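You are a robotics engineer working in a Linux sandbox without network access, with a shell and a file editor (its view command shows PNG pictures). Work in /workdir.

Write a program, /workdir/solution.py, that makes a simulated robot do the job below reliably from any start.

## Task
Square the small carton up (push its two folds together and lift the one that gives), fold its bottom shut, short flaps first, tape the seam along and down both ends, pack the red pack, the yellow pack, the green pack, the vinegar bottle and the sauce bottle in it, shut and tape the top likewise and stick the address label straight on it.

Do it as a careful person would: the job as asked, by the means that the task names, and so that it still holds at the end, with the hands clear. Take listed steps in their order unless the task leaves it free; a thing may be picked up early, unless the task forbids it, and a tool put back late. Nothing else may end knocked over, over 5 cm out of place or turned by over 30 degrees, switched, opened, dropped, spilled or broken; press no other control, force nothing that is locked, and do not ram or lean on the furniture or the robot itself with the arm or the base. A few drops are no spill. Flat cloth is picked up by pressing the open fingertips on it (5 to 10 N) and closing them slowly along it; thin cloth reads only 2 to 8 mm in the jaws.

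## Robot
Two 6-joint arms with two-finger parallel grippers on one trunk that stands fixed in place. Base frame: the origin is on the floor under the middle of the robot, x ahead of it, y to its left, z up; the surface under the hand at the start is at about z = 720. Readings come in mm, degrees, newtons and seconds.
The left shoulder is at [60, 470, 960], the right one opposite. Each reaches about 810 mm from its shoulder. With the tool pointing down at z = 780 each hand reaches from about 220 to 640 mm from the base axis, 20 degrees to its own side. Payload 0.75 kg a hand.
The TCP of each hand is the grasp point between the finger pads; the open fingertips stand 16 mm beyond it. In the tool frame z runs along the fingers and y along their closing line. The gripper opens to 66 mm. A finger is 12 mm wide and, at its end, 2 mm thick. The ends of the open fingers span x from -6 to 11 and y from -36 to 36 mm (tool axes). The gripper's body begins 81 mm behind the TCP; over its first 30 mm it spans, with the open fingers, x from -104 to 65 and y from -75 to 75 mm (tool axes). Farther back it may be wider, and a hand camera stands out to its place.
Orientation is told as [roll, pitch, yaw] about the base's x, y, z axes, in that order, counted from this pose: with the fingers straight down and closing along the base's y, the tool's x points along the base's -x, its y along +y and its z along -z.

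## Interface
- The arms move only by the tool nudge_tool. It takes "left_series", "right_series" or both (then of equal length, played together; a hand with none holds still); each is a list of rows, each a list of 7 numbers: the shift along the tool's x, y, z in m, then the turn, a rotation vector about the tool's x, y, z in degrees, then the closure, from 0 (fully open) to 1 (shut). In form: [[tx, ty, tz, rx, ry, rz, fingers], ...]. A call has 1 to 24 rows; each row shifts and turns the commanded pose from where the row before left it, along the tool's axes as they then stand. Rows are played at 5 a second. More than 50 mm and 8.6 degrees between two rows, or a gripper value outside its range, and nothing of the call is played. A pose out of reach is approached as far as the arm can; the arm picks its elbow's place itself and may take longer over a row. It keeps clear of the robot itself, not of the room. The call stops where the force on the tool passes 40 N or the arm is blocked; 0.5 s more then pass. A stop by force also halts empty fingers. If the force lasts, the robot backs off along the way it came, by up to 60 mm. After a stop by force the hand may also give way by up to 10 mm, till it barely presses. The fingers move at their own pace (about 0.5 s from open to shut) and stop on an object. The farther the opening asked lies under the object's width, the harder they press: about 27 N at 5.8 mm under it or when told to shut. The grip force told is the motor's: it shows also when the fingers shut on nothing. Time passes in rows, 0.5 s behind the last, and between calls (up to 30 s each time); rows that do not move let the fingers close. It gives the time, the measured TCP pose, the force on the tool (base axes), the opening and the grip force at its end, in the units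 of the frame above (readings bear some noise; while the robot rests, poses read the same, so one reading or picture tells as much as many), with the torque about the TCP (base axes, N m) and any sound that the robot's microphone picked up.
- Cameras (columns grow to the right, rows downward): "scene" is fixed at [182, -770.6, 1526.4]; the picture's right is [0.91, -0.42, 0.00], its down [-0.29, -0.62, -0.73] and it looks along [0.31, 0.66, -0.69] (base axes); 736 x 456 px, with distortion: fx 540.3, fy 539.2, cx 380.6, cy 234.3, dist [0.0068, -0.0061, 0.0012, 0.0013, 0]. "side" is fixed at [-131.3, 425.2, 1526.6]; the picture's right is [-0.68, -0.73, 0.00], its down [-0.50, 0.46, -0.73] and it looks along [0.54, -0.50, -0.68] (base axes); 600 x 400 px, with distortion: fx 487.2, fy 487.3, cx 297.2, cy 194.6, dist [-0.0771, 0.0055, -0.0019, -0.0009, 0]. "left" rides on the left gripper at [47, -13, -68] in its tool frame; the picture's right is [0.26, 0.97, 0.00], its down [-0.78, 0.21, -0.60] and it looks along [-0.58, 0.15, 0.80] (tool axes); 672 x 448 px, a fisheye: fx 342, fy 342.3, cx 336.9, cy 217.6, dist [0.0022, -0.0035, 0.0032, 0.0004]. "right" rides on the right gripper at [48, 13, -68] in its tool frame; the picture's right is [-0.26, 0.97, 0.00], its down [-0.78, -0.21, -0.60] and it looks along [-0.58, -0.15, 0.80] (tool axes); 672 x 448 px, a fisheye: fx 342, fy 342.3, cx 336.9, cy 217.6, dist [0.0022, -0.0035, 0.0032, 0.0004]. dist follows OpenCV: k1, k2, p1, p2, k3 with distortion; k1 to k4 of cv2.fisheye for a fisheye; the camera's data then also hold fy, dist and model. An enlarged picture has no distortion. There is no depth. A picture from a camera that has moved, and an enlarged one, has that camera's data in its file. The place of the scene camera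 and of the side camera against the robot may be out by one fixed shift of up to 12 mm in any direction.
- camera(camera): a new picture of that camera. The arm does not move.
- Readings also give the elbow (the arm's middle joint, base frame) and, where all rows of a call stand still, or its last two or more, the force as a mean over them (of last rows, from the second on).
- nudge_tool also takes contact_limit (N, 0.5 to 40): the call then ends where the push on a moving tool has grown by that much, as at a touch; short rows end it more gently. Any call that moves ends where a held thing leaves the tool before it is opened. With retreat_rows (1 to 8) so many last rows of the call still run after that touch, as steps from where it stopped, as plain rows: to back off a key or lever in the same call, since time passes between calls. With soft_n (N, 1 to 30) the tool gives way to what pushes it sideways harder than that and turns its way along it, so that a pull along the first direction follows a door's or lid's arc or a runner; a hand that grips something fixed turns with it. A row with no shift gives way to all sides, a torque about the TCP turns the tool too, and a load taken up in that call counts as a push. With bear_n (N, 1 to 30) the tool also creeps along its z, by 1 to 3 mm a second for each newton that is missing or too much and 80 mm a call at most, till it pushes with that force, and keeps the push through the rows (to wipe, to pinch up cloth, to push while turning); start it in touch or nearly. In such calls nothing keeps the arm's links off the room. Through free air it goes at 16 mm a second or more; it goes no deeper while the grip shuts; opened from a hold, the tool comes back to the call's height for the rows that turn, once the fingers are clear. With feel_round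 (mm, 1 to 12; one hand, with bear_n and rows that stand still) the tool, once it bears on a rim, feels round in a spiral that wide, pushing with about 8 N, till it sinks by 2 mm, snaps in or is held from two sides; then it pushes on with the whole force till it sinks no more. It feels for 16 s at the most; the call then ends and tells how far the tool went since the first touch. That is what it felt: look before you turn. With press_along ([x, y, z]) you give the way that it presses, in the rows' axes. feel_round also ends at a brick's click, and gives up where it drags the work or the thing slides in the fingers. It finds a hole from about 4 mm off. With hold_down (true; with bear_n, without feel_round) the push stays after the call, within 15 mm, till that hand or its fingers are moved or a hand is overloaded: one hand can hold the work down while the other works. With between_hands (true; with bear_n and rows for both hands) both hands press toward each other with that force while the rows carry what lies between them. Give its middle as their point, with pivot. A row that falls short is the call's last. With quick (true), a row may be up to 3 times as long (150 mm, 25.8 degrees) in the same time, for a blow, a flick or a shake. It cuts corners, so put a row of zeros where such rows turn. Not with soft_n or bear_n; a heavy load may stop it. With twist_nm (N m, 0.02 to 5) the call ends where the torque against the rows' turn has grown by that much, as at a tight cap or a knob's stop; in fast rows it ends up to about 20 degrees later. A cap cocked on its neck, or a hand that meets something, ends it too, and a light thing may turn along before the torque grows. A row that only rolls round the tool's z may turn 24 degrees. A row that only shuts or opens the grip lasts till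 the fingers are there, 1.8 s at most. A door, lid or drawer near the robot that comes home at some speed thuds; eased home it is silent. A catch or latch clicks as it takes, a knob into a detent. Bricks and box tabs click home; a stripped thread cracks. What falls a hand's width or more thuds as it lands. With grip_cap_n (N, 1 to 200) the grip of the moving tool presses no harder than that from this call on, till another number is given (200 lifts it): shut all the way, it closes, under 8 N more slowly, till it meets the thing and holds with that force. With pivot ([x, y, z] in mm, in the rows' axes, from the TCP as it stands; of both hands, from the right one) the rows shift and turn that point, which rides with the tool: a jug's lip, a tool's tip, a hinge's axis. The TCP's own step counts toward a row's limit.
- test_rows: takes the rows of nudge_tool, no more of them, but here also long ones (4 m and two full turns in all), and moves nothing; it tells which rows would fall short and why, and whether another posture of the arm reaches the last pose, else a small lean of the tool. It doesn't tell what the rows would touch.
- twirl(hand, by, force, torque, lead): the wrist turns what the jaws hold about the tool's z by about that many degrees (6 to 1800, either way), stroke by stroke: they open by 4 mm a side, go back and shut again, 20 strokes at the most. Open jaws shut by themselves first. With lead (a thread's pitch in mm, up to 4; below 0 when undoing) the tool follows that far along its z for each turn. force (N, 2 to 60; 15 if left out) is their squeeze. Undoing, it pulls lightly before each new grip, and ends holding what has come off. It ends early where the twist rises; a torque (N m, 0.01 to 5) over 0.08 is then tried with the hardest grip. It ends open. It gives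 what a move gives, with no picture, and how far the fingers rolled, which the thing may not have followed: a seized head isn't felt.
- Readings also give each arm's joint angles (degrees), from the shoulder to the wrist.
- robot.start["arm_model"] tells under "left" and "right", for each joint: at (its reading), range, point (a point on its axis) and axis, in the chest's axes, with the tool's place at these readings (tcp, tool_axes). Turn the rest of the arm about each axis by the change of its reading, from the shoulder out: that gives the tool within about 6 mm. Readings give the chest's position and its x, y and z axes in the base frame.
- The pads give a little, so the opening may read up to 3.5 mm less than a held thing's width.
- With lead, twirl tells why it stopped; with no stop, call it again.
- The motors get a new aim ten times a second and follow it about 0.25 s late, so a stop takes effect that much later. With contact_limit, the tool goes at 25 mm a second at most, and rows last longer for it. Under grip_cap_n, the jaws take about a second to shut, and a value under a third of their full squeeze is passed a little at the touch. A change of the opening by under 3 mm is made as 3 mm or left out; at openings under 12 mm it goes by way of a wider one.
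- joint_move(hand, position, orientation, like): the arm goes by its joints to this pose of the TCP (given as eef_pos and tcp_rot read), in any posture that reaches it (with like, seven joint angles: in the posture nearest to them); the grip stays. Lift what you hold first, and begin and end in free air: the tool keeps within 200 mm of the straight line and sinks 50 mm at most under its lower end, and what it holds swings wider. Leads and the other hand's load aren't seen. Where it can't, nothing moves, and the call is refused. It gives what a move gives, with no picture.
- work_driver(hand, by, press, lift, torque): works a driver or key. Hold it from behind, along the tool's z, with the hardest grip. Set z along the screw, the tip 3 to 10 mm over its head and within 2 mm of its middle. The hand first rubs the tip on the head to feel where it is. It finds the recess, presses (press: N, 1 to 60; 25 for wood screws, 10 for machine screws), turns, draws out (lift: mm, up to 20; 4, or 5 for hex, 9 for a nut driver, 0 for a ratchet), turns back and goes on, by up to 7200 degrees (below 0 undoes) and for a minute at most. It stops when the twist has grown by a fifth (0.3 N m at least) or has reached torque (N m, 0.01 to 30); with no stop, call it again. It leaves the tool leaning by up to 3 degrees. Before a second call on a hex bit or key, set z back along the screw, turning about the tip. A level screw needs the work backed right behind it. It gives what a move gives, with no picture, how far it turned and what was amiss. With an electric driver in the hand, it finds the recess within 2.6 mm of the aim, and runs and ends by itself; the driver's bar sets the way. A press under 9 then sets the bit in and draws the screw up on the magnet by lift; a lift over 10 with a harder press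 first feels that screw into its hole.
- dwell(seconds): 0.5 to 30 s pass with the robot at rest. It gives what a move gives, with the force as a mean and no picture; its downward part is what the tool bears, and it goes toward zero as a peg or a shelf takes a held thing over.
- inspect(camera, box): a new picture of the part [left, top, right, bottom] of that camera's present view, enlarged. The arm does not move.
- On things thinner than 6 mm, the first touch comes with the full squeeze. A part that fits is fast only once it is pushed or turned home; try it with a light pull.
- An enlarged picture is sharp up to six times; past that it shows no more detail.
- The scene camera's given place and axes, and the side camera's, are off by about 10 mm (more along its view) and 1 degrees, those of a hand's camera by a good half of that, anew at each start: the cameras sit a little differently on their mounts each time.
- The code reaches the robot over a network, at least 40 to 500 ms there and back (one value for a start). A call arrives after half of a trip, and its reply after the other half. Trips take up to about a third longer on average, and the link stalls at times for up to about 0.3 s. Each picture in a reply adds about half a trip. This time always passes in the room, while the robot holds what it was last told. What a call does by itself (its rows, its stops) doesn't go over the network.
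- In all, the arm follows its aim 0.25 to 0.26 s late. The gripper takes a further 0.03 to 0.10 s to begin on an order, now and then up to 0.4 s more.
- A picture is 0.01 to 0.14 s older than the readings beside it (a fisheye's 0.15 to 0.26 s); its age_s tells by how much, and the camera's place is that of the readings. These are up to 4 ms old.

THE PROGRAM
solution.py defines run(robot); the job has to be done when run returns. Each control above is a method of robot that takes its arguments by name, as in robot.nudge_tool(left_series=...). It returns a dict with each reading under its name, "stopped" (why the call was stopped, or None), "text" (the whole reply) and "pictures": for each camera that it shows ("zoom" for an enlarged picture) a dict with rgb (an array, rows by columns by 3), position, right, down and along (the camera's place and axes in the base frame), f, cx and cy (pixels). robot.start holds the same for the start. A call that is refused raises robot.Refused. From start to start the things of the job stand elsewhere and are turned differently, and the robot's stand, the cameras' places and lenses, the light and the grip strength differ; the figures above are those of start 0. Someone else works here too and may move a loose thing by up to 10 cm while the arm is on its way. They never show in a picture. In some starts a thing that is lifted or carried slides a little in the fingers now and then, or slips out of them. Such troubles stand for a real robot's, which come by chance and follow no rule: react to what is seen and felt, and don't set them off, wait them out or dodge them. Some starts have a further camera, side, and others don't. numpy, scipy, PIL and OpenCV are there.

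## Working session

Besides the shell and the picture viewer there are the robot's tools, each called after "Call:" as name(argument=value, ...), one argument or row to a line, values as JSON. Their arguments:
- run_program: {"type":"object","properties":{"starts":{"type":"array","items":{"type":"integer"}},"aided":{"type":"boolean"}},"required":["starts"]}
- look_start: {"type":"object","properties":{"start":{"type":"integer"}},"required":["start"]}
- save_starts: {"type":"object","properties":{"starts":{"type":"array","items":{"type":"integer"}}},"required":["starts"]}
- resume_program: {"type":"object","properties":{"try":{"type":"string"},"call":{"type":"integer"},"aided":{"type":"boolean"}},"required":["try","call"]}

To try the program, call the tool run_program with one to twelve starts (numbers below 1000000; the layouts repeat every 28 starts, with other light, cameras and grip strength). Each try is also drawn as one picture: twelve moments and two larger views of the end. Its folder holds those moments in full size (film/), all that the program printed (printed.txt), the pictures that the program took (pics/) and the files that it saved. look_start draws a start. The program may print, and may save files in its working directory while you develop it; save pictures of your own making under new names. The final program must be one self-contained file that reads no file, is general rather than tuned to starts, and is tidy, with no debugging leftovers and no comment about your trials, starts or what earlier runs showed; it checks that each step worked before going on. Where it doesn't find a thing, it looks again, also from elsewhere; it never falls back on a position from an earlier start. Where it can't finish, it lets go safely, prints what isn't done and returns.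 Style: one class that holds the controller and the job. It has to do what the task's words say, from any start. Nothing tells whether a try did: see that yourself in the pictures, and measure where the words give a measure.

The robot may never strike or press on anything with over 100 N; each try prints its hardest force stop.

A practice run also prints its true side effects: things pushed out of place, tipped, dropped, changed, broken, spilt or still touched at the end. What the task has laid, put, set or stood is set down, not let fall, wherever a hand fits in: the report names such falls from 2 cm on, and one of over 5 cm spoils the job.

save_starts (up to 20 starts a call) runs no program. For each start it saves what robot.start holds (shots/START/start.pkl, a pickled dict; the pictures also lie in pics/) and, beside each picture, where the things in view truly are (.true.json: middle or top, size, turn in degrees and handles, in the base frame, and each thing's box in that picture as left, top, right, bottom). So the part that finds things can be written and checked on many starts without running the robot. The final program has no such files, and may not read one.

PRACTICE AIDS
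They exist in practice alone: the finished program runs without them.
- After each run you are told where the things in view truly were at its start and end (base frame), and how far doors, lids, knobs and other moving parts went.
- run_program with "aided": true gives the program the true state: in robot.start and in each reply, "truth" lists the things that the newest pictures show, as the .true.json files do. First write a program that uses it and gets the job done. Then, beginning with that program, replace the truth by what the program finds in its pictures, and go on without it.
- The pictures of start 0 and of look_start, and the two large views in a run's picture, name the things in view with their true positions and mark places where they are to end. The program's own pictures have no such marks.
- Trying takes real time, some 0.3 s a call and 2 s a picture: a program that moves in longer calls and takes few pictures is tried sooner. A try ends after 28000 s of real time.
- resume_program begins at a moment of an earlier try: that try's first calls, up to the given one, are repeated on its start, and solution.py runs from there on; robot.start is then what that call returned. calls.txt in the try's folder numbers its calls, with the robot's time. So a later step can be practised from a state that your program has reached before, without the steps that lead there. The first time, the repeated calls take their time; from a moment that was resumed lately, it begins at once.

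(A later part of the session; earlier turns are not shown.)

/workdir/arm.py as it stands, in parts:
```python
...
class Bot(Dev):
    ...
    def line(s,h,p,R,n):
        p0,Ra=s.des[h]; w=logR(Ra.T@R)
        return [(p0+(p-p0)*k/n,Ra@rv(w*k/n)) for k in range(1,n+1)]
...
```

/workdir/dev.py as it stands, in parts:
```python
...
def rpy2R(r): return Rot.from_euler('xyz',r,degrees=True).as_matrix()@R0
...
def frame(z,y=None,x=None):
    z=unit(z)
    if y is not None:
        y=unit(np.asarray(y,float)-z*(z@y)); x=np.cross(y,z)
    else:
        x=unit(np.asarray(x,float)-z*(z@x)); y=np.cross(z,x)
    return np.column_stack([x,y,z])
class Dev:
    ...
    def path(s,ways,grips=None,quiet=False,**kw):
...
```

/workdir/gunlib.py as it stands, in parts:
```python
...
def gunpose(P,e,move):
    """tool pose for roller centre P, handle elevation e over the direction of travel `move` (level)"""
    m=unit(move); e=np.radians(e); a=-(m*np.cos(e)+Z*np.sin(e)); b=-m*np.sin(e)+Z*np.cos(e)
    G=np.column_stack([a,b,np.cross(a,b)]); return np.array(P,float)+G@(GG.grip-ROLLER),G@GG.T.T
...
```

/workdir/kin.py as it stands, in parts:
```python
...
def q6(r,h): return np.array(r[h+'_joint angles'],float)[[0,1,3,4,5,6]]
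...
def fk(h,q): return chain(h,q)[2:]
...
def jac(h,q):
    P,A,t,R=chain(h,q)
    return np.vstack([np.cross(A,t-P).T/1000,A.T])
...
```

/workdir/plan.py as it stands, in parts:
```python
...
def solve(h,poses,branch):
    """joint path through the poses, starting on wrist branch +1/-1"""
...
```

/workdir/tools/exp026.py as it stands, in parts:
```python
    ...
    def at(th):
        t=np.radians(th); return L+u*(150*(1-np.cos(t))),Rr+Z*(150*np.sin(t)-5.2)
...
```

View /workdir/view/lay0.png

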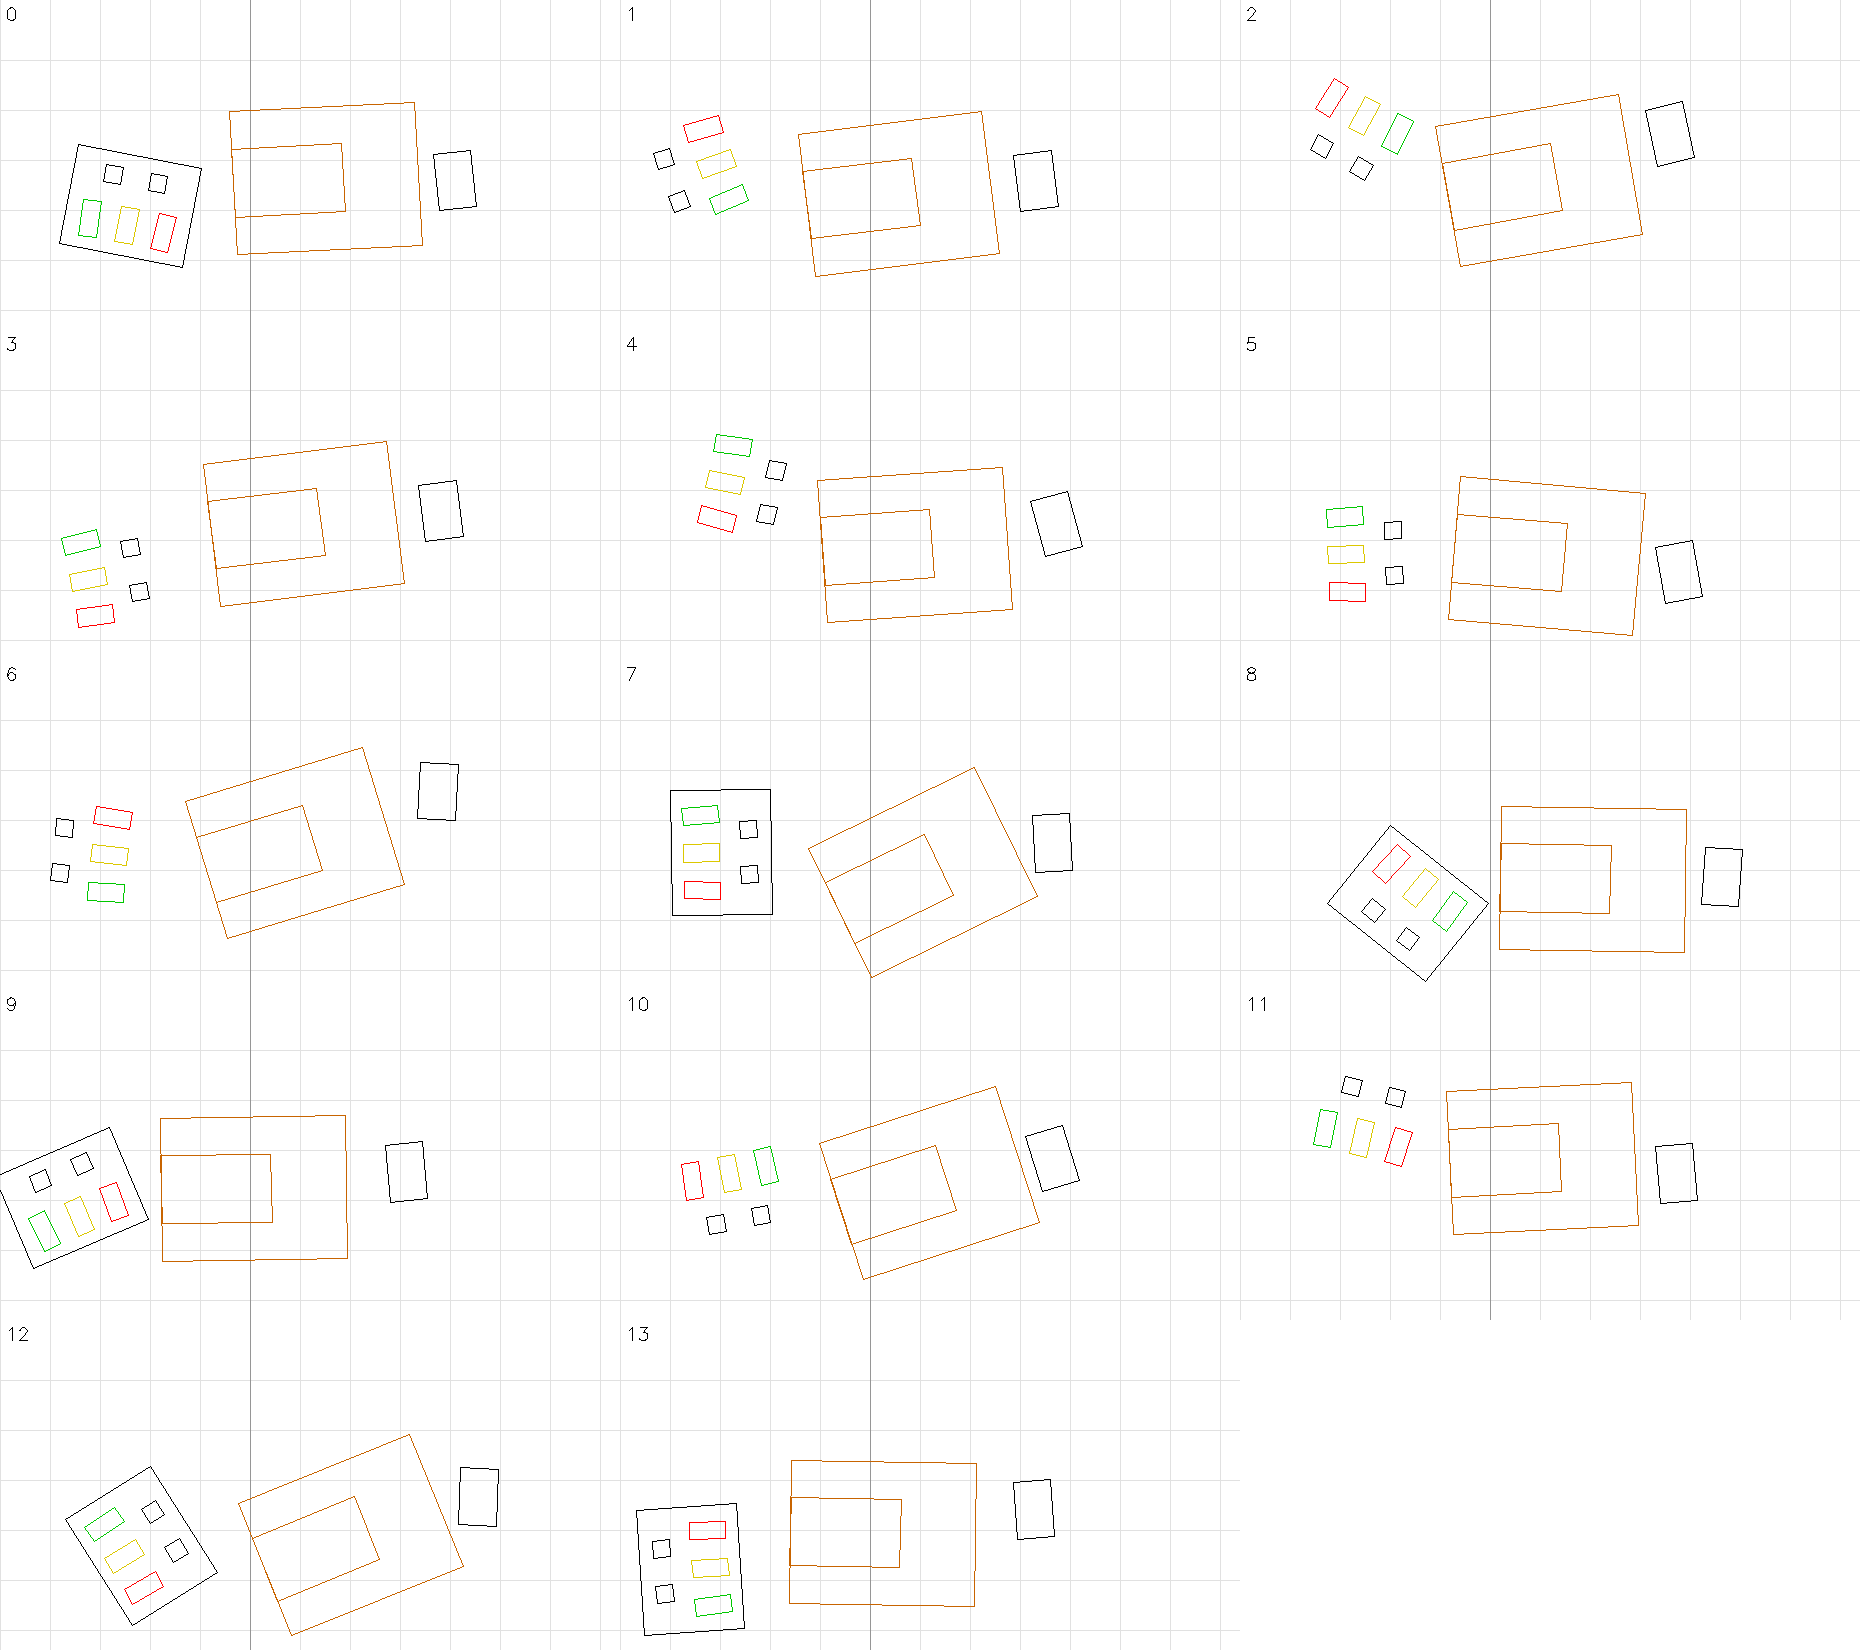

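```bash
mkdir -p /workdir/src; cd /workdir; cat > src/a_base.py <<'E'
"""Squares up, tapes, packs and labels a small carton with two arms.

Lengths are in mm, angles in degrees, forces in N. A pose is a 4 x 4 matrix in
the base frame. The box frame has its origin in the middle of the four walls,
u along the seam (left end to right end), z up and w = z x u.
"""
import itertools

import cv2
import numpy as np
from scipy import ndimage
from scipy.spatial.transform import Rotation

X, Y, Z = np.eye(3)
HANDS = ('left', 'right')
SIDE = {'left': 1, 'right': -1}
TABLE = 720.0

# Arm: link lengths, joint ranges, and the servos' stiffness (N m/rad) and dead band.
UPPER_ARM, ELBOW_OFFSET, FOREARM, HAND = 300.0, 59.55, 300.0, 199.7
LOW = np.array([-175, -104, 2, -175, -105, -175.0])
HIGH = np.array([175, 70, 178, 175, 126, 175.0])
STIFFNESS = np.array([81, 300, 350, 60, 100, 30.0])
DEAD_BAND = np.array([0.2, 0.68, 0.5, 0.25, 0.22, 0.18])
OPENING = 66.0


class Trouble(Exception):
    """A step did not work."""


def unit(v):
    v = np.asarray(v, float)
    return v / np.linalg.norm(v, axis=-1, keepdims=True)


def length(v):
    return np.linalg.norm(v, axis=-1)


def sin(a):
    return np.sin(np.radians(a))


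def cos(a):
    return np.cos(np.radians(a))


def tan(a):
    return np.tan(np.radians(a))


def atan(y, x):
    return np.degrees(np.arctan2(y, x))


def wrap(a, period=360):
    return (a + period / 2) % period - period / 2


def rot(axis, angle=1.0):
    """Rotation matrices about an axis, or from rotation vectors."""
    v = np.multiply.outer(angle, np.asarray(axis, float))
    return Rotation.from_rotvec(v.reshape(-1, 3), degrees=True).as_matrix().reshape(*v.shape, 3)


def rotvec(R):
    v = Rotation.from_matrix(R.reshape(-1, 3, 3)).as_rotvec(degrees=True)
    return v.reshape(R.shape[:-1])


def pose(p=(0, 0, 0), R=np.eye(3)):
    p = np.asarray(p, float)
    T = np.zeros(np.broadcast_shapes(p.shape[:-1], R.shape[:-2]) + (4, 4))
    T[..., :3, :3], T[..., :3, 3], T[..., 3, 3] = R, p, 1
    return T


def level(x, y, z, yaw):
    return pose((x, y, z), rot(Z, yaw))


def yaw_of(T):
    return atan(T[1, 0], T[0, 0])


def inv(T):
    return np.linalg.inv(T)


def place(T, points):
    """Points of a frame (or of many frames) in the base frame."""
    points = np.asarray(points, float)
    shift = T[..., :3, 3] if points.ndim == 1 else T[..., None, :3, 3]
    return points @ np.swapaxes(T[..., :3, :3], -1, -2) + shift


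def axes(z, x=None, y=None):
    """Rotation with the given z axis and its x or y as near as may be to the one given."""
    z = unit(z)
    y = unit(np.cross(z, x if y is None else np.cross(y, z)))
    return np.stack([np.cross(y, z), y, z], axis=-1)


def between(A, B, n):
    """n poses on the straight way from A to B, A left out."""
    k = np.arange(1, n + 1) / n
    return pose(A[:3, 3] + np.outer(k, B[:3, 3] - A[:3, 3]), A[:3, :3] @ rot(rotvec(A[:3, :3].T @ B[:3, :3]), k))


def gap(A, B):
    """Distance and angle between poses."""
    turn = np.swapaxes(A[..., :3, :3], -1, -2) @ B[..., :3, :3]
    return length(A[..., :3, 3] - B[..., :3, 3]), length(rotvec(turn))


def chain(hand, q):
    """Joint points, joint axes and tool pose for joint angles of shape (..., 6)."""
    s, q = SIDE[hand], np.asarray(q, float)
    a = rot(-s * Z, q[..., 0])
    b = a @ rot(Y, q[..., 1])
    c = b @ rot(Y, q[..., 2] - 90)
    d = c @ rot(-s * X, q[..., 3])
    e = d @ rot(Y, q[..., 4])
    f = e @ rot(-s * X, q[..., 5])
    shoulder = np.broadcast_to([60.0, 470.0 * s, 960.0], q.shape[:-1] + (3,))
    elbow = shoulder + b @ [ELBOW_OFFSET, 0, UPPER_ARM]
    wrist = elbow + FOREARM * c[..., 0]
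    points = np.stack([shoulder, shoulder, elbow, wrist, wrist, wrist], axis=-2)
    lines = np.stack([-s * a[..., 2], a[..., 1], a[..., 1], -s * c[..., 0], d[..., 1], -s * e[..., 0]], axis=-2)
    return points, lines, pose(wrist + HAND * f[..., 0], np.stack([-f[..., 2], f[..., 1], f[..., 0]], axis=-1))


def forward(hand, q):
    return chain(hand, q)[2]


def inverse(hand, T):
    """Joint angles (elbow up, wrist bent down) for tool poses; NaN where out of reach."""
    s, upper = SIDE[hand], np.hypot(UPPER_ARM, ELBOW_OFFSET)
    v = place(T, [0, 0, -HAND]) - [60, 470 * s, 960]
    swing, rise, d = atan(v[..., 1], v[..., 0]), atan(v[..., 2], length(v[..., :2])), length(v)
    far = d >= upper + FOREARM
    d = np.minimum(d, upper + FOREARM - 1e-6)
    up = rise + np.degrees(np.arccos(np.clip((upper ** 2 + d * d - FOREARM ** 2) / (2 * upper * d), -1, 1)))
    down = np.degrees(np.arccos(np.clip((FOREARM ** 2 + d * d - upper ** 2) / (2 * FOREARM * d), -1, 1))) - rise
    q2 = 90 - up - atan(ELBOW_OFFSET, UPPER_ARM)
    M = np.swapaxes(rot(Z, swing) @ rot(Y, down), -1, -2) @ T[..., :3, :3]
    q = np.stack([-s * swing, q2, 90 - q2 + down, -s * atan(M[..., 1, 2], -M[..., 2, 2]),
                  np.degrees(np.arccos(np.clip(M[..., 0, 2], -1, 1))), -s * atan(M[..., 0, 1], -M[..., 0, 0])], axis=-1)
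    return np.where(far[..., None], np.nan, q)


def jacobian(hand, q, point=None):
    """Shift of a point on the tool (mm) and its turn, each per degree of the joints."""
    points, lines, T = chain(hand, q)
    point = T[..., :3, 3] if point is None else point
    shift = np.radians(np.cross(lines, point[..., None, :] - points))
    return np.swapaxes(np.concatenate([shift, lines], axis=-1), -1, -2)


def sag(hand, q):
    """How far the joints give under the arm's own weight."""
    points, lines, T = chain(hand, q)
    wrist = points[..., 3, :]

    def torque(at):
        return np.cross(lines, at[..., None, :] - points)[..., 2] * -9.81e-3

    return (torque(wrist) * [0, 0, 0.277, 0, 0, 0]
            + torque(wrist + 100 * T[..., :3, 2]) * [0, 0.208, -0.101, 0.406, 0.246, 0]
            + torque(wrist - 30 * T[..., :3, 0]) * [0, 0, 0, 0, 0, 0.134])
E
python - <<'E'
import sys,pickle,time; sys.path.insert(0,'/workdir'); sys.path.insert(0,'/workdir/src')
import arm as O, a_base as N, numpy as np
np.set_printoptions(precision=2,suppress=True,linewidth=160)
for h in N.HANDS:
    q=np.array([30,10,90,40,60,-50.]); p,R=O.fk(h,q); T=N.forward(h,q)
    print(np.abs(T[:3,3]-p).max(),np.abs(T[:3,:3]-R).max(),N.inverse(h,T),O.sag(h,q),N.sag(h,q))
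    print(np.abs(N.jacobian(h,q)[:3]-O.jac(h,q)[:3]*1000*np.pi/180).max())
Q=np.random.rand(1000,6)*60+10; t=time.time(); T=N.forward('left',Q); print(np.abs(N.inverse('left',T)-Q).max(),time.time()-t)
t=time.time(); [N.forward('left',q) for q in Q]; print(time.time()-t)
E=[]
for s in range(28):
    st=pickle.load(open(f'shots/{s}/start.pkl','rb'))
    for h in N.HANDS:
        T=N.pose(st[h+'_eef_pos'],O.rpy2R(st[h+'_tcp_rot'])); E.append(N.inverse(h,T)-O.q6(st,h))
print(np.mean(E,0),np.std(E,0))
E
grep -n "q\[" runs/060_start13/log.txt | head; head -c 1500 runs/060_start13/calls.txt; cat runs/051_start13/solution.py runs/053_start13/solution.py tools/exp026.py
```

```text
0.0 0.0 [ 30.  10.  90.  40.  60. -50.] [ 0.    0.91  0.47 -0.22  0.05  0.01] [-0.    0.91  0.47 -0.22  0.05  0.01]
8.881784197001252e-16
0.0 0.0 [ 30.  10.  90.  40.  60. -50.] [ 0.    0.91  0.47 -0.22  0.05  0.01] [-0.    0.91  0.47 -0.22  0.05  0.01]
8.881784197001252e-16
2.4300075800334486 0.0032112598419189453
0.1387922763824463
[ 0.   -0.02  0.03 -0.03 -0.04  0.05] [0.04 0.06 0.08 0.04 0.07 0.04]
5:t288 l p[ 339.9  -83.5 1048.2] e[-2.5  0.7  0.2] er[ 0.1  0.3 -0.2] F[-1.6  5.4 -0.9] w66.0 g0 q[ 71  32  55 -28  61  45]
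1 0.9 s joint_move
2 1.7 s joint_move
3 4.5 s nudge_tool
4 5.5 s nudge_tool
5 6.5 s nudge_tool
6 7.4 s nudge_tool
7 8.8 s nudge_tool
8 9.6 s nudge_tool
9 10.6 s nudge_tool
10 12.0 s nudge_tool
11 13.2 s nudge_tool
12 14.6 s nudge_tool
13 16.1 s nudge_tool
14 17.7 s nudge_tool
15 19.3 s nudge_tool
16 20.9 s nudge_tool
17 22.5 s nudge_tool
18 24.1 s nudge_tool
19 25.8 s nudge_tool
20 27.4 s nudge_tool
21 29.0 s nudge_tool
22 30.4 s nudge_tool
23 31.2 s nudge_tool
24 33.8 s nudge_tool
25 33.9 s camera
26 37.4 s nudge_tool
27 40.0 s dwell
28 42.8 s nudge_tool
29 43.6 s nudge_tool
30 44.4 s nudge_tool
31 44.5 s camera
32 46.2 s nudge_tool
33 47.0 s nudge_tool
34 47.8 s nudge_tool
35 51.2 s nudge_tool
36 55.8 s dwell
37 58.6 s nudge_tool
38 59.4 s nudge_tool
39 60.2 s nudge_tool
40 60.3 s camera
41 62.0 s nudge_tool
42 62.8 s nudge_tool
43 63.6 s nudge_tool
44 67.0 s nudge_tool
45 75.6 s dwell
46 78.5 s nudge_tool
47 79.3 s nudge_tool
48 80.2 s nudge_tool
49 80.2 s camera
50 81.9 s nudge_tool
51 82.7 s nudge_tool
52 83.5 s nudge_tool
53 87.0 s nudge_tool
54 103.5 s dwell
55 106.4 s nudge_tool
56 107.2 s nudge_tool
57 108.0 s nudge_tool
58 108.1 s camera
59 110.0 s nudge_tool
60 110.8 s nudge_tool
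61 111.6 s nudge_tool
62 112.4 s nudge_tool
63 113.8 s nudge_tool
64 113.9 s camera
65 117.0 s joint_move
66 119.9 s joint_move
67 121.9 s nudge_tool
68 123.7 s nudge_tool
69 125.2 s nudge_tool
70 125.2 s camera
71 127.9 s nudge_tool
72 133.4 s nudge_tool
73 133.4 s camera
74 136.1 s nudgeimport sys,os; sys.path.insert(0,'/workdir')
from plan import *
def run(robot):
    tolog(); d=Bot(robot); look(d); look(d,'side')
    c,U,W=boxpose(d); print(c,U)
    n={'left':U,'right':-U}; R={}; tip={}
    for h in SIDE:
        z=unit(-Z+n[h]*np.tan(np.radians(22))+W*np.tan(np.radians(8)*(1 if h=='right' else -1)))
        R[h]=frame(z,y=n[h]); 
        if (R[h][:,0]@W>0)==(h=='right'): R[h]=R[h]@Rz(180)
        tip[h]=(2,-18*np.sign(R[h][:,1]@n[h]),16)
    R['left']=R['left']@Rz(180); tip['left']=(2,-tip['left'][1],16)
    def P(angles,w=0): return {h:flap_path(c+U*110*SG2[h]+Z*64+W*w,n[h],R[h],angles,([0,90,135],[56,54,50]),tip=tip[h],gap=2) for h in SIDE}
    A=P(np.arange(-12,100,6.5))
    for h in SIDE: enter(d,h,[(A[h][0][0]+Z*45,R[h])]+A[h])
    d.by(left=Z*0,right=Z*0,n=3,grips={'left':1-36/66,'right':1-36/66})
    d.to(**{h:A[h][0] for h in SIDE})
    for a in (-4,4,12,20,28,36,44,52,60,75,90,98):
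        t=np.radians(a); f=np.interp(a,[0,15,90],[0,6,4.5])
        d.to(**{h:v[0] for h,v in P([a],15).items()},n=3,free=False,push={h:(n[h]*np.cos(t)-Z*np.sin(t))*f for h in SIDE})
        if a in(20,44,75,98): report(d,U,W,tag=a)
    d.r=robot.dwell(seconds=4)
    d.to(right=P([45])['right'][0],free=False,push={'right':Z*0},step=12); d.by(right=Z*60+U*20); report(d,U,W)
    c,U,W=boxpose(d); h='right'
    S=[(5,66),(15,66),(25,66),(35,66),(45,62),(55,58),(65,53),(75,47),(85,41)]
    enter(d,h,[straddle(h,c,U,W,5,66,z=z) for z in (110,70,30)]+[straddle(h,c,U,W,*s) for s in S])
    d.by(right=Z*0,n=3,grips={h:0}); d.to(right=straddle(h,c,U,W,5,66,z=15)); z=-8
    for s in S:
        f=np.interp(s[0],[25,45,85],[0,6,4])
        d.to(right=straddle(h,c,U,W,*s,z=z),n=4,free=False,grips={h:1-s[1]/66},push={h:-Z*(12+f)+W*f}); report(d,U,W,tag=(s,round(z)))
        z+=.7*(d.pose(h)[0]-d.des[h][0])[2]+1.5
    d.cam('scene')
    d.by(left=Z*50-U*25,free=False,push={'left':Z*0},step=12); d.by(left=Z*60-U*10); report(d,U,W)
    c,U,W=boxpose(d)
    def far(th,a,g,rho):
        R=frame(-Z-W*np.tan(np.radians(a))+U*np.tan(np.radians(32)),y=W)
        if R[:,0]@U>0: R=R@Rz(180)
        return flap_path(c+W*75+Z*68-U*25,-W,R,[th],([0,90],[rho,rho]),tip=(2,g/2*np.sign(R[:,1]@W),16),gap=3)[0]
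    F=[(-12,15,66,58),(0,15,66,58),(10,15,66,58),(20,15,66,57),(30,15,66,56),(40,15,66,55),(50,12,66,54),(55,0,64,53)]
    G=[(65,0,56,52),(75,0,50,52),(85,0,46,52),(92,0,46,52)]
    p,R=far(*F[0]); enter(d,'left',[(p+Z*60,R)]+[far(*f) for f in F+G])
    d.by(left=Z*0,n=3,grips={'left':0})
    for f in F:
        t=np.radians(f[0]); k=min(1,max(0,f[0])/15)
        d.to(left=far(*f),n=4,free=False,grips={'left':1-f[2]/66},push={'left':(-W*np.cos(t)-Z*np.sin(t))*7*k if f[1] else -Z*10}); report(d,U,W,tag=f)
    d.cam('scene')
    d.by(right=Z*3,free=False,push={'right':Z*0},n=3,grips={'right':1-54/66}); report(d,U,W)
    d.by(right=-d.des[h][1][:,2]*80,step=10,free=False); report(d,U,W); d.by(right=Z*60)
    for f in G:
        d.to(left=far(*f),n=4,free=False,grips={'left':1-f[2]/66},push={'left':-Z*np.interp(f[0],[55,90],[12,22])}); report(d,U,W,tag=f)
    park(d,['right']); report(d,U,W); d.cam('scene')
    pickle.dump((d.state(),),open('/workdir/st051.pkl','wb'))
import sys,os; sys.path.insert(0,'/workdir')
from plan import *
def run(robot):
    tolog(); d=Bot(robot); look(d); look(d,'side')
    c,U,W=boxpose(d); print(c,U)
    g=66
    def far(th,a=22,g=g):
        R=frame(-Z-W*np.tan(np.radians(a))+U*np.tan(np.radians(32)),y=W)
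        if R[:,0]@U>0: R=R@Rz(180)
        return R,np.array((2,g/2*np.sign(R[:,1]@W),16))
    hinge=c+W*75+Z*68-U*20
    def P(th,a=22,g=g,rho=57):
        R,tip=far(th,a,g); return flap_path(hinge,-W,R,[th],([0,90],[rho,rho]),tip=tip,gap=2)[0]
    p,R=P(-12); enter(d,'left',[(p+Z*60,R)]+[P(t) for t in range(-12,60,10)])
    d.by(left=Z*0,n=3,grips={'left':1-g/66}); d.to(left=P(-12)); d.to(left=P(-2))
    f=fold(d,'left',hinge,-W,far,-2,58,57,f0=0,rep=lambda:report(d,U,W))
    d.to(left=P(58,10,66,54),n=4,free=False); report(d,U,W)
    d.to(left=P(58,0,62,54),n=4,free=False,grips={'left':1-62/66},push={'left':-Z*14-W*2}); report(d,U,W)
    d.cam('scene')
    h='right'
    d.by(right=Z*3,free=False,n=3,grips={'right':1-54/66}); report(d,U,W)
    d.by(right=-d.des[h][1][:,2]*80,step=10,free=False); report(d,U,W); d.by(right=Z*60)
    for th,g in ((66,54),(75,48),(85,44),(92,44)):
        d.to(left=P(th,0,g,54),n=4,free=False,grips={'left':1-g/66},push={'left':-Z*np.interp(th,[55,90],[14,22])}); report(d,U,W,tag=th)
    park(d,['right']); report(d,U,W); d.cam('scene')
    for th,g in ((75,48),(60,58),(45,66)):
        d.to(left=P(th,0,g,54),n=3,free=False,grips={'left':1-g/66},push={'left':Z*0}); report(d,U,W,tag=th)
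    d.by(left=Z*60); park(d,['left']); report(d,U,W); d.cam('scene')
import sys,os; sys.path.insert(0,'/workdir')
from arm import *
def run(robot):
    tolog(); d=Bot(robot); d.home(); hl=1.5; hr=9
    c=d.T['small carton']; C=np.array(c['centre'],float); a=np.radians(c['yaw']); u=np.array([np.cos(a),np.sin(a),0]); w=np.cross(Z,u)
    L=C-110*u+w*45; Rr=C+260*u; L[2]=Rr[2]=720
    tl=np.array([2,-2,16.]); tr=np.array([2,-33,16.])
    def P(l,r,ll=30,lr=10):
        RL=frame(rv(w*-ll)@-Z,y=-u); RR=frame(rv(w*lr)@-Z,y=-u)
        return dict(left=(l-RL@tl,RL),right=(r-RR@tr,RR))
    def tips():
        a,A=d.pose('left'); b,B=d.pose('right'); return a+A@tl,b+B@tr
    d.to(**P(L-u*14+Z*70,Rr+u*14+Z*70),n=4,grips={'left':1}); d.to(**P(L-u*14+Z*25,Rr+u*14+Z*25));d.to(**P(L-u*14+Z*15,Rr+u*14+Z*15));d.to(**P(L-u*14+Z*10,Rr+u*14+Z*10))
    d.to(**P(L-u*14+Z*-3,Rr+u*14+Z*-3),free=False,step=4)
    zl,zr=[t[2]-720 for t in tips()]; print('table',zl,zr)
    L=L+Z*(zl+hl); Rr=Rr+Z*(zr+hr)
    d.to(**P(L-u*14+Z*8,Rr+u*14+Z*8))
    d.to(**P(L-u*10,Rr+u*10),step=5)
    d.to(**P(L,Rr),n=4,free=False,push={'left':u*2,'right':-u*2}); t=tips(); print(t)
    d.to(**P(L,Rr),n=3,free=False,push={'left':u*10,'right':-u*10})
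    d.to(**P(L,Rr+Z*18),n=4,free=False)
    d.to(**P(L,Rr+Z*18),n=4,free=False,push={'left':u*25,'right':-u*25}); ang(d)
    def at(th):
        t=np.radians(th); return L+u*(150*(1-np.cos(t))),Rr+Z*(150*np.sin(t)-5.2)
    for th,F,ll,lr in ((11,20,30,13),(16,16,30,15),(25,12,30,15),(40,7,30,15),(55,4,30,15),(70,3,35,12),(80,2,42,10),(88,2,47,10)):
        d.to(**P(*at(th),ll=ll,lr=lr),n=5,free=False,push={'left':u*F,'right':-u*F},say=1); print(th,tips()); ang(d)
    l,r=at(88)
    d.to(right=P(l,r-Z*6,lr=8)['right'],n=4,free=False,push={'right':-u*2-Z*7},say=1); ang(d)
    d.to(left=P(l-u*25+Z*15,r,ll=47)['left'],free=False,push={'left':u*0}); ang(d)
    d.to(left=([400,230,1000],R0),free=False); ang(d)
    pickle.dump((d.state(),r-Z*6,u,w),open('/workdir/st.pkl','wb'))
    d.cam('scene')
    for th in range(100,131,10):
        t=np.radians(th); d.to(right=P(l,r-Z*6+u*150*np.cos(t)+Z*150*(np.sin(t)-1),lr=8)['right'],n=3,free=False,push={'right':-u*1-Z*3},say=1); print(th); ang(d)
    d.cam('scene')
    for th in (120,110,100,90):
        t=np.radians(th); d.to(right=P(l,r+u*(150*np.cos(t)+5)+Z*(150*(np.sin(t)-1)+4),lr=8)['right'],n=3,free=False,push={'right':u*0}); print(th); ang(d)
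    d.by(right=u*25+Z*5);ang(d); d.by(right=Z*60); ang(d); d.r=robot.dwell(seconds=10); ang(d); d.cam('scene')
```

```bash
cd /workdir; cat runs/*/log.txt runs/*/printed.txt | grep -E "STOP|reach|short|heard|blocked" | grep -v "| short" | sed -E 's/[0-9.-]+/N/g' | cut -c1-260 | sort | uniq -c | sort -rn | head -20; python - <<'E'
import sys; sys.path.insert(0,'/workdir')
from gunlib import *
c=np.array([370,-102,864.]); U=az(-32)
for u,z,e in ((140,-50,82),(122,20,82),(55,13,82),(-10,13,68),(-95,13,40),(-125,-50,30),(-200,-50,30)):
    p,R=gunpose(c+U*u+Z*(70+z),e,-U); print(u,z,e,p,ik('right',p,R),R[:,2])
E
```

```text
      4    STOP stopped in row N (right hand): the force on the tool passed its limit at N N (the readings are from after the stop); the commanded pose is now the me
      3    STOP stopped in row N (right hand): the arm was blocked (hand on something outside); the commanded pose is now the measured one
      3     right hand out of reach, approached as far as the arm can row N (row N: joint N at its end (N is at the shoulder); short by N mm and N degrees)
      3     assert q is not None,('unreachable',h,p)
      2 AssertionError: ('unreachable', 'right', array([ N, N ,  N]))
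      2    STOP stopped in row N (left hand): the arm was blocked (hand on something outside); the commanded pose is now the measured one
      1 {'stopped': None, 'text': 'right hand would fall short: row N, N (row N: the arm is stretched; short by N mm and N degrees; no clear posture reaches the last pose from here)', 'right hand would fall short': 'row N, N (row N: the arm is stretched; short by N mm
      1 tN  l e[N N N] F[ N N  N] short N r e[N N N] F[N N N] short N | N N N N N
      1 tN  l e[N N  N] F[N N N] short N r e[N  N N] F[N N N] short N | N N N N N
      1 tN  l e[ N N N] F[N  N N ] short N r e[N  N N] F[ N N N] short N | N N N N N
      1 heard: rip
      1 N tN  l e[N N N] F[N  N N] short N r e[ N  N N] F[N N N] short N | N N N N N
      1 N tN  l e[N N N] F[N  N  N] short N r e[ N  N N] F[ N N  N ] short N | N N N N N
      1 N tN  l e[N N N] F[N  N  N ] short N r e[ N  N N] F[N N N ] short N | N N N N N
      1 N tN  l e[N N N] F[N   N  N] short N r e[N   N N] F[ N N  N] short N | N N N N N
      1 N tN  l e[N N N] F[ N N  N] short N r e[N N  N] F[N N N ] short N | N N N N N
      1 N tN  l e[N N N ] F[N  N N] short N r e[N N N] F[ N  N N] short N | N N N N N
      1 N tN  l e[N N  N] F[N  N N] short N r e[N N N] F[ N N N] short N | N N N N N
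      1 N tN  l e[N N  N] F[N  N  N] short N r e[N  N  N] F[N N N] short N | N N N N N
      1 N tN  l e[N N  N] F[N  N  N] short N r e[N   N  N] F[N N N] short N | N N N N N
140 -50 82 [ 499.1 -178.  1069.7] [ 29.3   9.5  84.4  15.1  49.9 -37.5] [ 0.4  0.5 -0.8]
122 20 82 [ 483.9 -168.4 1139.7] [ 31.6   8.4  72.4  11.5  62.  -31.2] [ 0.4  0.5 -0.8]
55 13 82 [ 427.  -132.9 1132.7] [ 40.8   3.1  80.7   5.3  57.8 -21.2] [ 0.4  0.5 -0.8]
-10 13 68 [ 333.6  -74.5 1129.5] [ 63.8   0.   87.  -25.1  57.    5.1] [ 0.6  0.4 -0.7]
-95 13 40 [ 192.3   13.7 1091.5] [ 94.5  17.5  79.4 -60.2  78.8  28.7] [ 0.8  0.2 -0.5]
-125 -50 30 [ 147.1   42.  1006. ] [101.   31.2  78.4 -67.7  83.2  38.1] [ 0.9  0.2 -0.4]
-200 -50 30 [  83.5   81.7 1006. ] [106.8  42.9  57.5 -66.   92.   31.8] [ 0.9  0.2 -0.4]
```

```bash
cd /workdir; cat > src/m_control.py <<'E'
    def __init__(self, robot):
        self.robot = robot
        self.reply = robot.start
        self.sounds = []
        self.zero = {h: np.zeros(6) for h in HANDS}
        self.mount = {h: np.eye(4) for h in HANDS}
        self.bias = {h: np.zeros(6) for h in HANDS}
        self.load = {h: (0.0, np.zeros(3)) for h in HANDS}
        self.opening = {h: OPENING for h in HANDS}
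        self.aim, self.goal, self.sense, self.push = {}, {}, {}, {}
        for hand in HANDS:
            self.restart(hand)

    # ------------------------------------------------------------------ arms

    def read_pose(self, hand):
        turn = Rotation.from_euler('xyz', self.reply[hand + '_tcp_rot'], degrees=True).as_matrix()
        return pose(self.reply[hand + '_eef_pos'], turn * [-1, 1, -1])

    def joints(self, hand):
        """True joint angles: the readings, sharpened by the pose reading, plus the zero errors."""
        q = np.delete(np.array(self.reply[hand + '_joint angles'], float), 2)
        T, read = forward(hand, q), self.read_pose(hand)
        miss = np.r_[read[:3, 3] - T[:3, 3], rotvec(read[:3, :3] @ T[:3, :3].T)]
        J = jacobian(hand, q)
        return q + np.linalg.solve(J.T @ J + 0.05 * np.eye(6), J.T @ miss) + self.zero[hand]

    def tool(self, hand):
        return forward(hand, self.joints(hand))

    def wanted(self, hand):
        return forward(hand, self.goal[hand])

    def restart(self, hand):
        """Takes the measured pose as the commanded one, as the robot does after a stop."""
        self.aim[hand] = self.read_pose(hand)
        self.goal[hand] = self.joints(hand)
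        self.sense[hand] = np.zeros(6)
        self.push[hand] = (np.zeros(3), np.zeros(3))

    def give(self, hand, q, force, point):
        """Joint offsets at which the soft joints exert a force at a point of the tool."""
        J = np.degrees(jacobian(hand, q, place(forward(hand, q), point))[..., :3, :]) / 1000
        offset = np.einsum('...ij,...i->...j', J, force) / STIFFNESS
        shift = length(np.einsum('...ij,...j->...i', J, offset)) * 1000
        return np.degrees(offset) * np.minimum(1, 45 / np.maximum(shift, 1e-9))[..., None]

    def commands(self, hand, path, push, free):
        """Joint commands that make up for dead band, sag, load and the push along a path."""
        last, sense, senses = self.joints(hand) if free else self.goal[hand], self.sense[hand], []
        for q in path:
            sense, last = np.clip(sense + (q - last) / 0.15, -1, 1), q
            senses.append(sense)
        k = np.arange(1, len(path) + 1)[:, None] / len(path)
        weight, middle = self.load[hand]
        before = self.give(hand, path, *self.push[hand])
        offset = before + k * (self.give(hand, path, *push) - before) + self.give(hand, path, weight * Z, middle)
        self.goal[hand], self.sense[hand], self.push[hand] = path[-1], sense, push
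        return path + DEAD_BAND * senses - sag(hand, path) - self.bias[hand] - self.zero[hand] + offset

    def drive(self, paths, opening=None, push=None, free=False, **options):
        """Plays joint paths of equal length. Openings and pushes are reached at the end.

        Returns False if the robot stopped early. In free air the arms learn their steady error.
        """
        opening, push, rows = opening or {}, push or {}, {}
        aims, widths = {}, {}
        for hand, path in paths.items():
            path = np.array(path, float)
            if np.isnan(path).any():
                raise Trouble(f'a pose is out of the {hand} arm\'s reach')
            command = self.commands(hand, path, push.get(hand, self.push[hand]), free)
            aims[hand] = np.concatenate([[self.aim[hand]], forward(hand, np.clip(command, LOW + 0.3, HIGH - 0.3))])
            widths[hand] = np.broadcast_to(opening.get(hand, self.opening[hand]), len(path))
        sizes = np.max([np.maximum(d / 49, a / 8.4) for T in aims.values() for d, a in [gap(T[:-1], T[1:])]], axis=0)
        parts = np.maximum(np.ceil(sizes), 1).astype(int)
        for hand, T in aims.items():
            T = aims[hand] = np.concatenate([T[:1]] + [between(a, b, n) for a, b, n in zip(T, T[1:], parts)])
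            steps = inv(T[:-1]) @ T[1:]
            widths[hand] = np.repeat(widths[hand], parts)
            closure = np.clip(1 - widths[hand] / OPENING, 0, 1)
            rows[hand] = np.column_stack([steps[:, :3, 3] / 1000, rotvec(steps[:, :3, :3]), closure])
        for first in range(0, parts.sum(), 24):
            last = min(first + 24, parts.sum())
            self.take(self.robot.nudge_tool(**{h + '_series': r[first:last].tolist() for h, r in rows.items()},
                                            **options))
            for hand in paths:
                self.aim[hand], self.opening[hand] = aims[hand][last], widths[hand][last - 1]
            if self.reply['stopped'] or any('approached' in key for key in self.reply):
                for hand in paths:
                    self.restart(hand)
                return False
        for hand in paths if free else ():
            miss = self.joints(hand) - self.goal[hand]
            if np.abs(miss).max() < 1.5:
                self.bias[hand] = self.bias[hand] + 0.4 * miss
        return True

    def take(self, reply):
        self.reply = reply
        self.sounds += [line for line in reply['text'].split('\n') if line.startswith('heard')]

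    def follow(self, poses, **options):
        """Plays tool poses, one row each."""
        return self.drive({h: inverse(h, np.array(T)) for h, T in poses.items()}, **options)

    def move(self, targets, step=30.0, rows=1, **options):
        """Moves the tools straight to their targets, at most `step` mm a row."""
        gaps = [gap(self.wanted(h), T) for h, T in targets.items()]
        rows = max(rows, *(int(np.ceil(max(d / step, a / 5.5))) for d, a in gaps))
        return self.follow({h: between(self.wanted(h), T, rows) for h, T in targets.items()}, **options)

    def shift(self, shifts, **options):
        return self.move({h: pose(v) @ self.wanted(h) for h, v in shifts.items()}, **options)

    def swing(self, postures, free=True, **options):
        """Moves the arms straight in joint space."""
        rows = 2
        for hand, q in postures.items():
            T = forward(hand, np.linspace(self.goal[hand], q, 21))
            d, a = gap(T[:-1], T[1:])
            rows = max(rows, int(np.ceil(20 * max(d.max() / 38, a.max() / 6.8))))
        paths = {h: np.linspace(self.goal[h], q, rows + 1)[1:] for h, q in postures.items()}
        return self.drive(paths, free=free, **options)
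E
cat > tools/views.py <<'E'
import sys; sys.path.insert(0,'/workdir/src')
from a_base import *
np.set_printoptions(precision=2,suppress=True,linewidth=160)
rng=np.random.default_rng(1)
def camT(h):
    s=SIDE[h]; return pose([47,-13*s,-68],np.column_stack([unit([.26*s,.97,0]),unit([-.78,.21*s,-.6]),unit([-.58,.15*s,.8])]))
def view(h,eye,target,roll,up=16):
    C=camT(h); ca=rot(Y,up)@C[:3,2]; d=unit(np.array(target,float)-eye)
    R=axes(d,x=rot(d,roll)@-X)@axes(ca,x=X).T
    return pose(eye-R@C[:3,3],R)
def ok(h,q):
    P,L,T=chain(h,q)
    return np.isfinite(q).all() and (q>LOW+12).all() and (q<HIGH-12).all() and q[2]>30 and q[4]>28 and abs(q[3])<100 and abs(q[5])<130 and T[2,3]>945 and 230<T[0,3]<560 and P[3,2]>1040 and P[3,0]>170 and P[3,0]<600
def Jv(h,q):
    T=forward(h,q); pc=(T@camT(h))[:3,3]; R=T[:3,:3]; J=np.zeros((6,31)); o=0 if h=='left' else 12
    J[:,o:o+6]=jacobian(h,q,pc); J[:3,o+6:o+9]=R; J[3:,o+9:o+12]=R
    J[:3,24:27]=np.eye(3); J[:3,27:30]=np.radians(np.cross(np.eye(3),pc-[450,0,720]).T); J[3:,27:30]=np.eye(3); J[:3,30]=(pc-[450,0,720])/100
    return J/np.array([1.2]*3+[.17]*3)[:,None]
cand=[]
for h in HANDS:
    s=SIDE[h]
    while sum(c[0]==h for c in cand)<1500:
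        tg=np.array([rng.uniform(400,560),rng.uniform(-150,300) if s>0 else rng.uniform(-480,-20),730]); eye=tg+unit([rng.uniform(-.6,.3),rng.uniform(-.6,.7)*s,1])*rng.uniform(300,460)
        q=inverse(h,view(h,eye,tg,rng.uniform(-80,80)))
        if ok(h,q): cand.append((h,q,Jv(h,q),tg,eye))
must=[('left',[300,330,1130],[430,300,730],0),('left',[480,60,1080],[450,280,780],-50),('left',[330,-60,1180],[420,-100,730],0),
      ('right',[380,-400,1100],[480,-430,750],0),('right',[420,-560,1050],[500,-550,730],0),('right',[350,-130,1180],[420,-100,730],0)]
fixed=[]
for h,e,t,r in must:
    q=inverse(h,view(h,np.array(e,float),t,r)); print(h,q,ok(h,q),forward(h,q)[:3,3]); fixed.append((h,q,Jv(h,q),t,e))
H0=np.diag(1/np.array(([2,1,1,4,3,3]+[5]*3+[.4]*3)*2+[100]*7)**2)
E=[]
for h in HANDS:
    for i in range(200):
        q=inverse(h,pose([rng.uniform(280,560),rng.uniform(-250,350) if h=='left' else rng.uniform(-500,0),rng.uniform(730,950)],axes(-Z+[rng.normal()*.4,rng.normal()*.4-.3*SIDE[h],0],x=-X)))
        if np.isfinite(q).all():
            J=np.zeros((3,31)); o=0 if h=='left' else 12; J[:,o:o+6]=jacobian(h,q)[:3]; E.append(J)
            Jc=Jv(h,q)[:3]*1.2; Jc[:,24:]=0; E.append(Jc)
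W=sum(J.T@J for J in E)/len(E)
info=np.array([c[2].T@c[2] for c in cand]); isl=np.array([c[0]=='left' for c in cand])
n=int(sys.argv[1]); sel=list(rng.choice(1500,n))+list(1500+rng.choice(1500,n))
for it in range(4):
    for k in range(2*n):
        H=H0+sum(c[2].T@c[2] for c in fixed)+sum(info[j] for i,j in enumerate(sel) if i!=k)
        cost=np.einsum('ij,nji->n',W,np.linalg.inv(H+info)); cost[isl!=(k<n)]=1e9; sel[k]=int(cost.argmin())
    print(cost.min()**.5)
print(np.sqrt(np.diag(np.linalg.inv(H+info[sel[-1]]))))
for h in HANDS:
    V=[c for c in fixed+[cand[j] for j in sel] if c[0]==h]; home=np.array([30,0,95,0,85,30.])
    best=min(itertools.permutations(range(len(V))),key=lambda p:sum(np.abs(a-b).max() for a,b in zip([home]+[V[i][1] for i in p],[V[i][1] for i in p]+[home]))) if len(V)<=8 else None
    for i in best: c=V[i]; print(h,c[1].round().astype(int).tolist(),np.round(c[3]),np.round(c[4]),forward(h,c[1])[:3,3].round())
E
python tools/views.py 5
```

```text
left [ 18.41  -9.95 102.28  13.37  85.16  17.64] True [ 344.86  326.71 1059.44]
left [nan nan nan nan nan nan] False [nan nan nan]
left [nan nan nan nan nan nan] False [nan nan nan]
right [ 7.13  3.87 91.55  4.72 87.81  7.28] True [ 422.29 -408.15 1028.26]
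right [-16.93  16.89  84.3    8.83  87.5  -17.62] True [ 459.92 -559.7   976.46]
right [ 39.64  25.05  47.95  17.65 106.3   45.25] True [ 383.09 -126.88 1103.2 ]
nan
nan
nan
nan
[nan nan nan nan nan nan nan nan nan nan nan nan nan nan nan nan nan nan nan nan nan nan nan nan nan nan nan nan nan nan nan]
left [18, -10, 102, 13, 85, 18] [430 300 730] [ 300  330 1130] [ 345.  327. 1059.]
left [-9223372036854775808, -9223372036854775808, -9223372036854775808, -9223372036854775808, -9223372036854775808, -9223372036854775808] [450 280 780] [ 480   60 1080] [nan nan nan]
left [-9223372036854775808, -9223372036854775808, -9223372036854775808, -9223372036854775808, -9223372036854775808, -9223372036854775808] [ 420 -100  730] [ 330  -60 1180] [nan nan nan]
left [33, 9, 98, 12, 65, 43] [453. 205. 730.] [ 353.  202. 1036.] [397. 210. 965.]
left [33, 9, 98, 12, 65, 43] [453. 205. 730.] [ 353.  202. 1036.] [397. 210. 965.]
left [33, 9, 98, 12, 65, 43] [453. 205. 730.] [ 353.  202. 1036.] [397. 210. 965.]
left [33, 9, 98, 12, 65, 43] [453. 205. 730.] [ 353.  202. 1036.] [397. 210. 965.]
left [33, 9, 98, 12, 65, 43] [453. 205. 730.] [ 353.  202. 1036.] [397. 210. 965.]
right [7, 4, 92, 5, 88, 7] [ 480 -430  750] [ 380 -400 1100] [ 422. -408. 1028.]
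right [-17, 17, 84, 9, 87, -18] [ 500 -550  730] [ 420 -560 1050] [ 460. -560.  976.]
right [25, 13, 88, 29, 72, 7] [506. -73. 730.] [ 384. -226. 1076.] [ 429. -196. 1012.]
right [25, 13, 88, 29, 72, 7] [506. -73. 730.] [ 384. -226. 1076.] [ 429. -196. 1012.]
right [25, 13, 88, 29, 72, 7] [506. -73. 730.] [ 384. -226. 1076.] [ 429. -196. 1012.]
right [25, 13, 88, 29, 72, 7] [506. -73. 730.] [ 384. -226. 1076.] [ 429. -196. 1012.]
right [25, 13, 88, 29, 72, 7] [506. -73. 730.] [ 384. -226. 1076.] [ 429. -196. 1012.]
right [40, 25, 48, 18, 106, 45] [ 420 -100  730] [ 350 -130 1180] [ 383. -127. 1103.]/workdir/tools/views.py:51: RuntimeWarning: invalid value encountered in cast
  for i in best: c=V[i]; print(h,c[1].round().astype(int).tolist(),np.round(c[3]),np.round(c[4]),forward(h,c[1])[:3,3].round())
```

```bash
cd /workdir; sed -i "s/('left',\[480,60,1080\],\[450,280,780\],-50),('left',\[330,-60,1180\],\[420,-100,730\],0)/('left',[470,200,1060],[500,260,780],0),('left',[320,80,1120],[420,-60,730],0)/" tools/views.py; python tools/views.py 5
```

```text
left [ 18.41  -9.95 102.28  13.37  85.16  17.64] True [ 344.86  326.71 1059.44]
left [ 28.2   45.48  34.96   4.41 112.7   31.98] True [499.24 218.37 983.78]
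left [44.68 18.28 72.22 25.65 74.26 40.38] True [ 359.33   56.93 1049.84]
right [ 7.13  3.87 91.55  4.72 87.81  7.28] True [ 422.29 -408.15 1028.26]
right [-16.93  16.89  84.3    8.83  87.5  -17.62] True [ 459.92 -559.7   976.46]
right [ 39.64  25.05  47.95  17.65 106.3   45.25] True [ 383.09 -126.88 1103.2 ]
1.5159031524902926
1.4856628132528396
1.4856628132528396
1.4856628132528396
[0.08 0.15 0.2  0.1  0.13 0.41 0.72 0.62 0.9  0.09 0.09 0.4  0.09 0.14 0.16 0.08 0.12 0.41 0.74 0.72 0.98 0.09 0.08 0.4  0.82 0.74 1.05 0.06 0.07 0.06 0.14]
left [18, -10, 102, 13, 85, 18] [430 300 730] [ 300  330 1130] [ 345.  327. 1059.]
left [-39, -17, 132, 53, 86, 27] [423. 288. 730.] [ 290.  495. 1100.] [ 317.  476. 1023.]
left [62, 49, 32, -15, 93, 127] [437.  61. 730.] [ 351.  -72. 1028.] [376. -22. 966.]
left [26, 51, 43, 54, 74, 89] [ 480. -115.  730.] [ 555.   84. 1042.] [544.  58. 964.]
left [45, 18, 72, 26, 74, 40] [420 -60 730] [ 320   80 1120] [ 359.   57. 1050.]
left [28, 45, 35, 4, 113, 32] [500 260 780] [ 470  200 1060] [499. 218. 984.]
left [65, 37, 64, -34, 114, -16] [472. 290. 730.] [ 282.  120. 1047.] [325. 135. 976.]
left [61, 13, 82, 2, 67, -7] [ 426. -127.  730.] [ 256.   98. 1074.] [ 294.   42. 1024.]
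right [7, 4, 92, 5, 88, 7] [ 480 -430  750] [ 380 -400 1100] [ 422. -408. 1028.]
right [-17, 17, 84, 9, 87, -18] [ 500 -550  730] [ 420 -560 1050] [ 460. -560.  976.]
right [-62, -10, 135, 45, 96, -5] [ 401. -360.  730.] [ 219. -564. 1062.] [ 259. -544.  991.]
right [28, -22, 142, 65, 39, 15] [403. -47. 730.] [ 230. -248. 1049.] [ 279. -223.  986.]
right [49, -29, 128, -25, 68, 122] [ 431. -473.  730.] [ 248. -279. 1082.] [ 284. -332. 1029.]
right [23, 42, 46, 36, 88, 102] [448. -63. 730.] [ 544. -145. 1076.] [ 526. -147.  995.]
right [40, 25, 48, 18, 106, 45] [ 420 -100  730] [ 350 -130 1180] [ 383. -127. 1103.]
right [73, 36, 52, -23, 113, 0] [ 415. -132.  730.] [ 212.  -62. 1075.] [ 260.  -56. 1006.]
```

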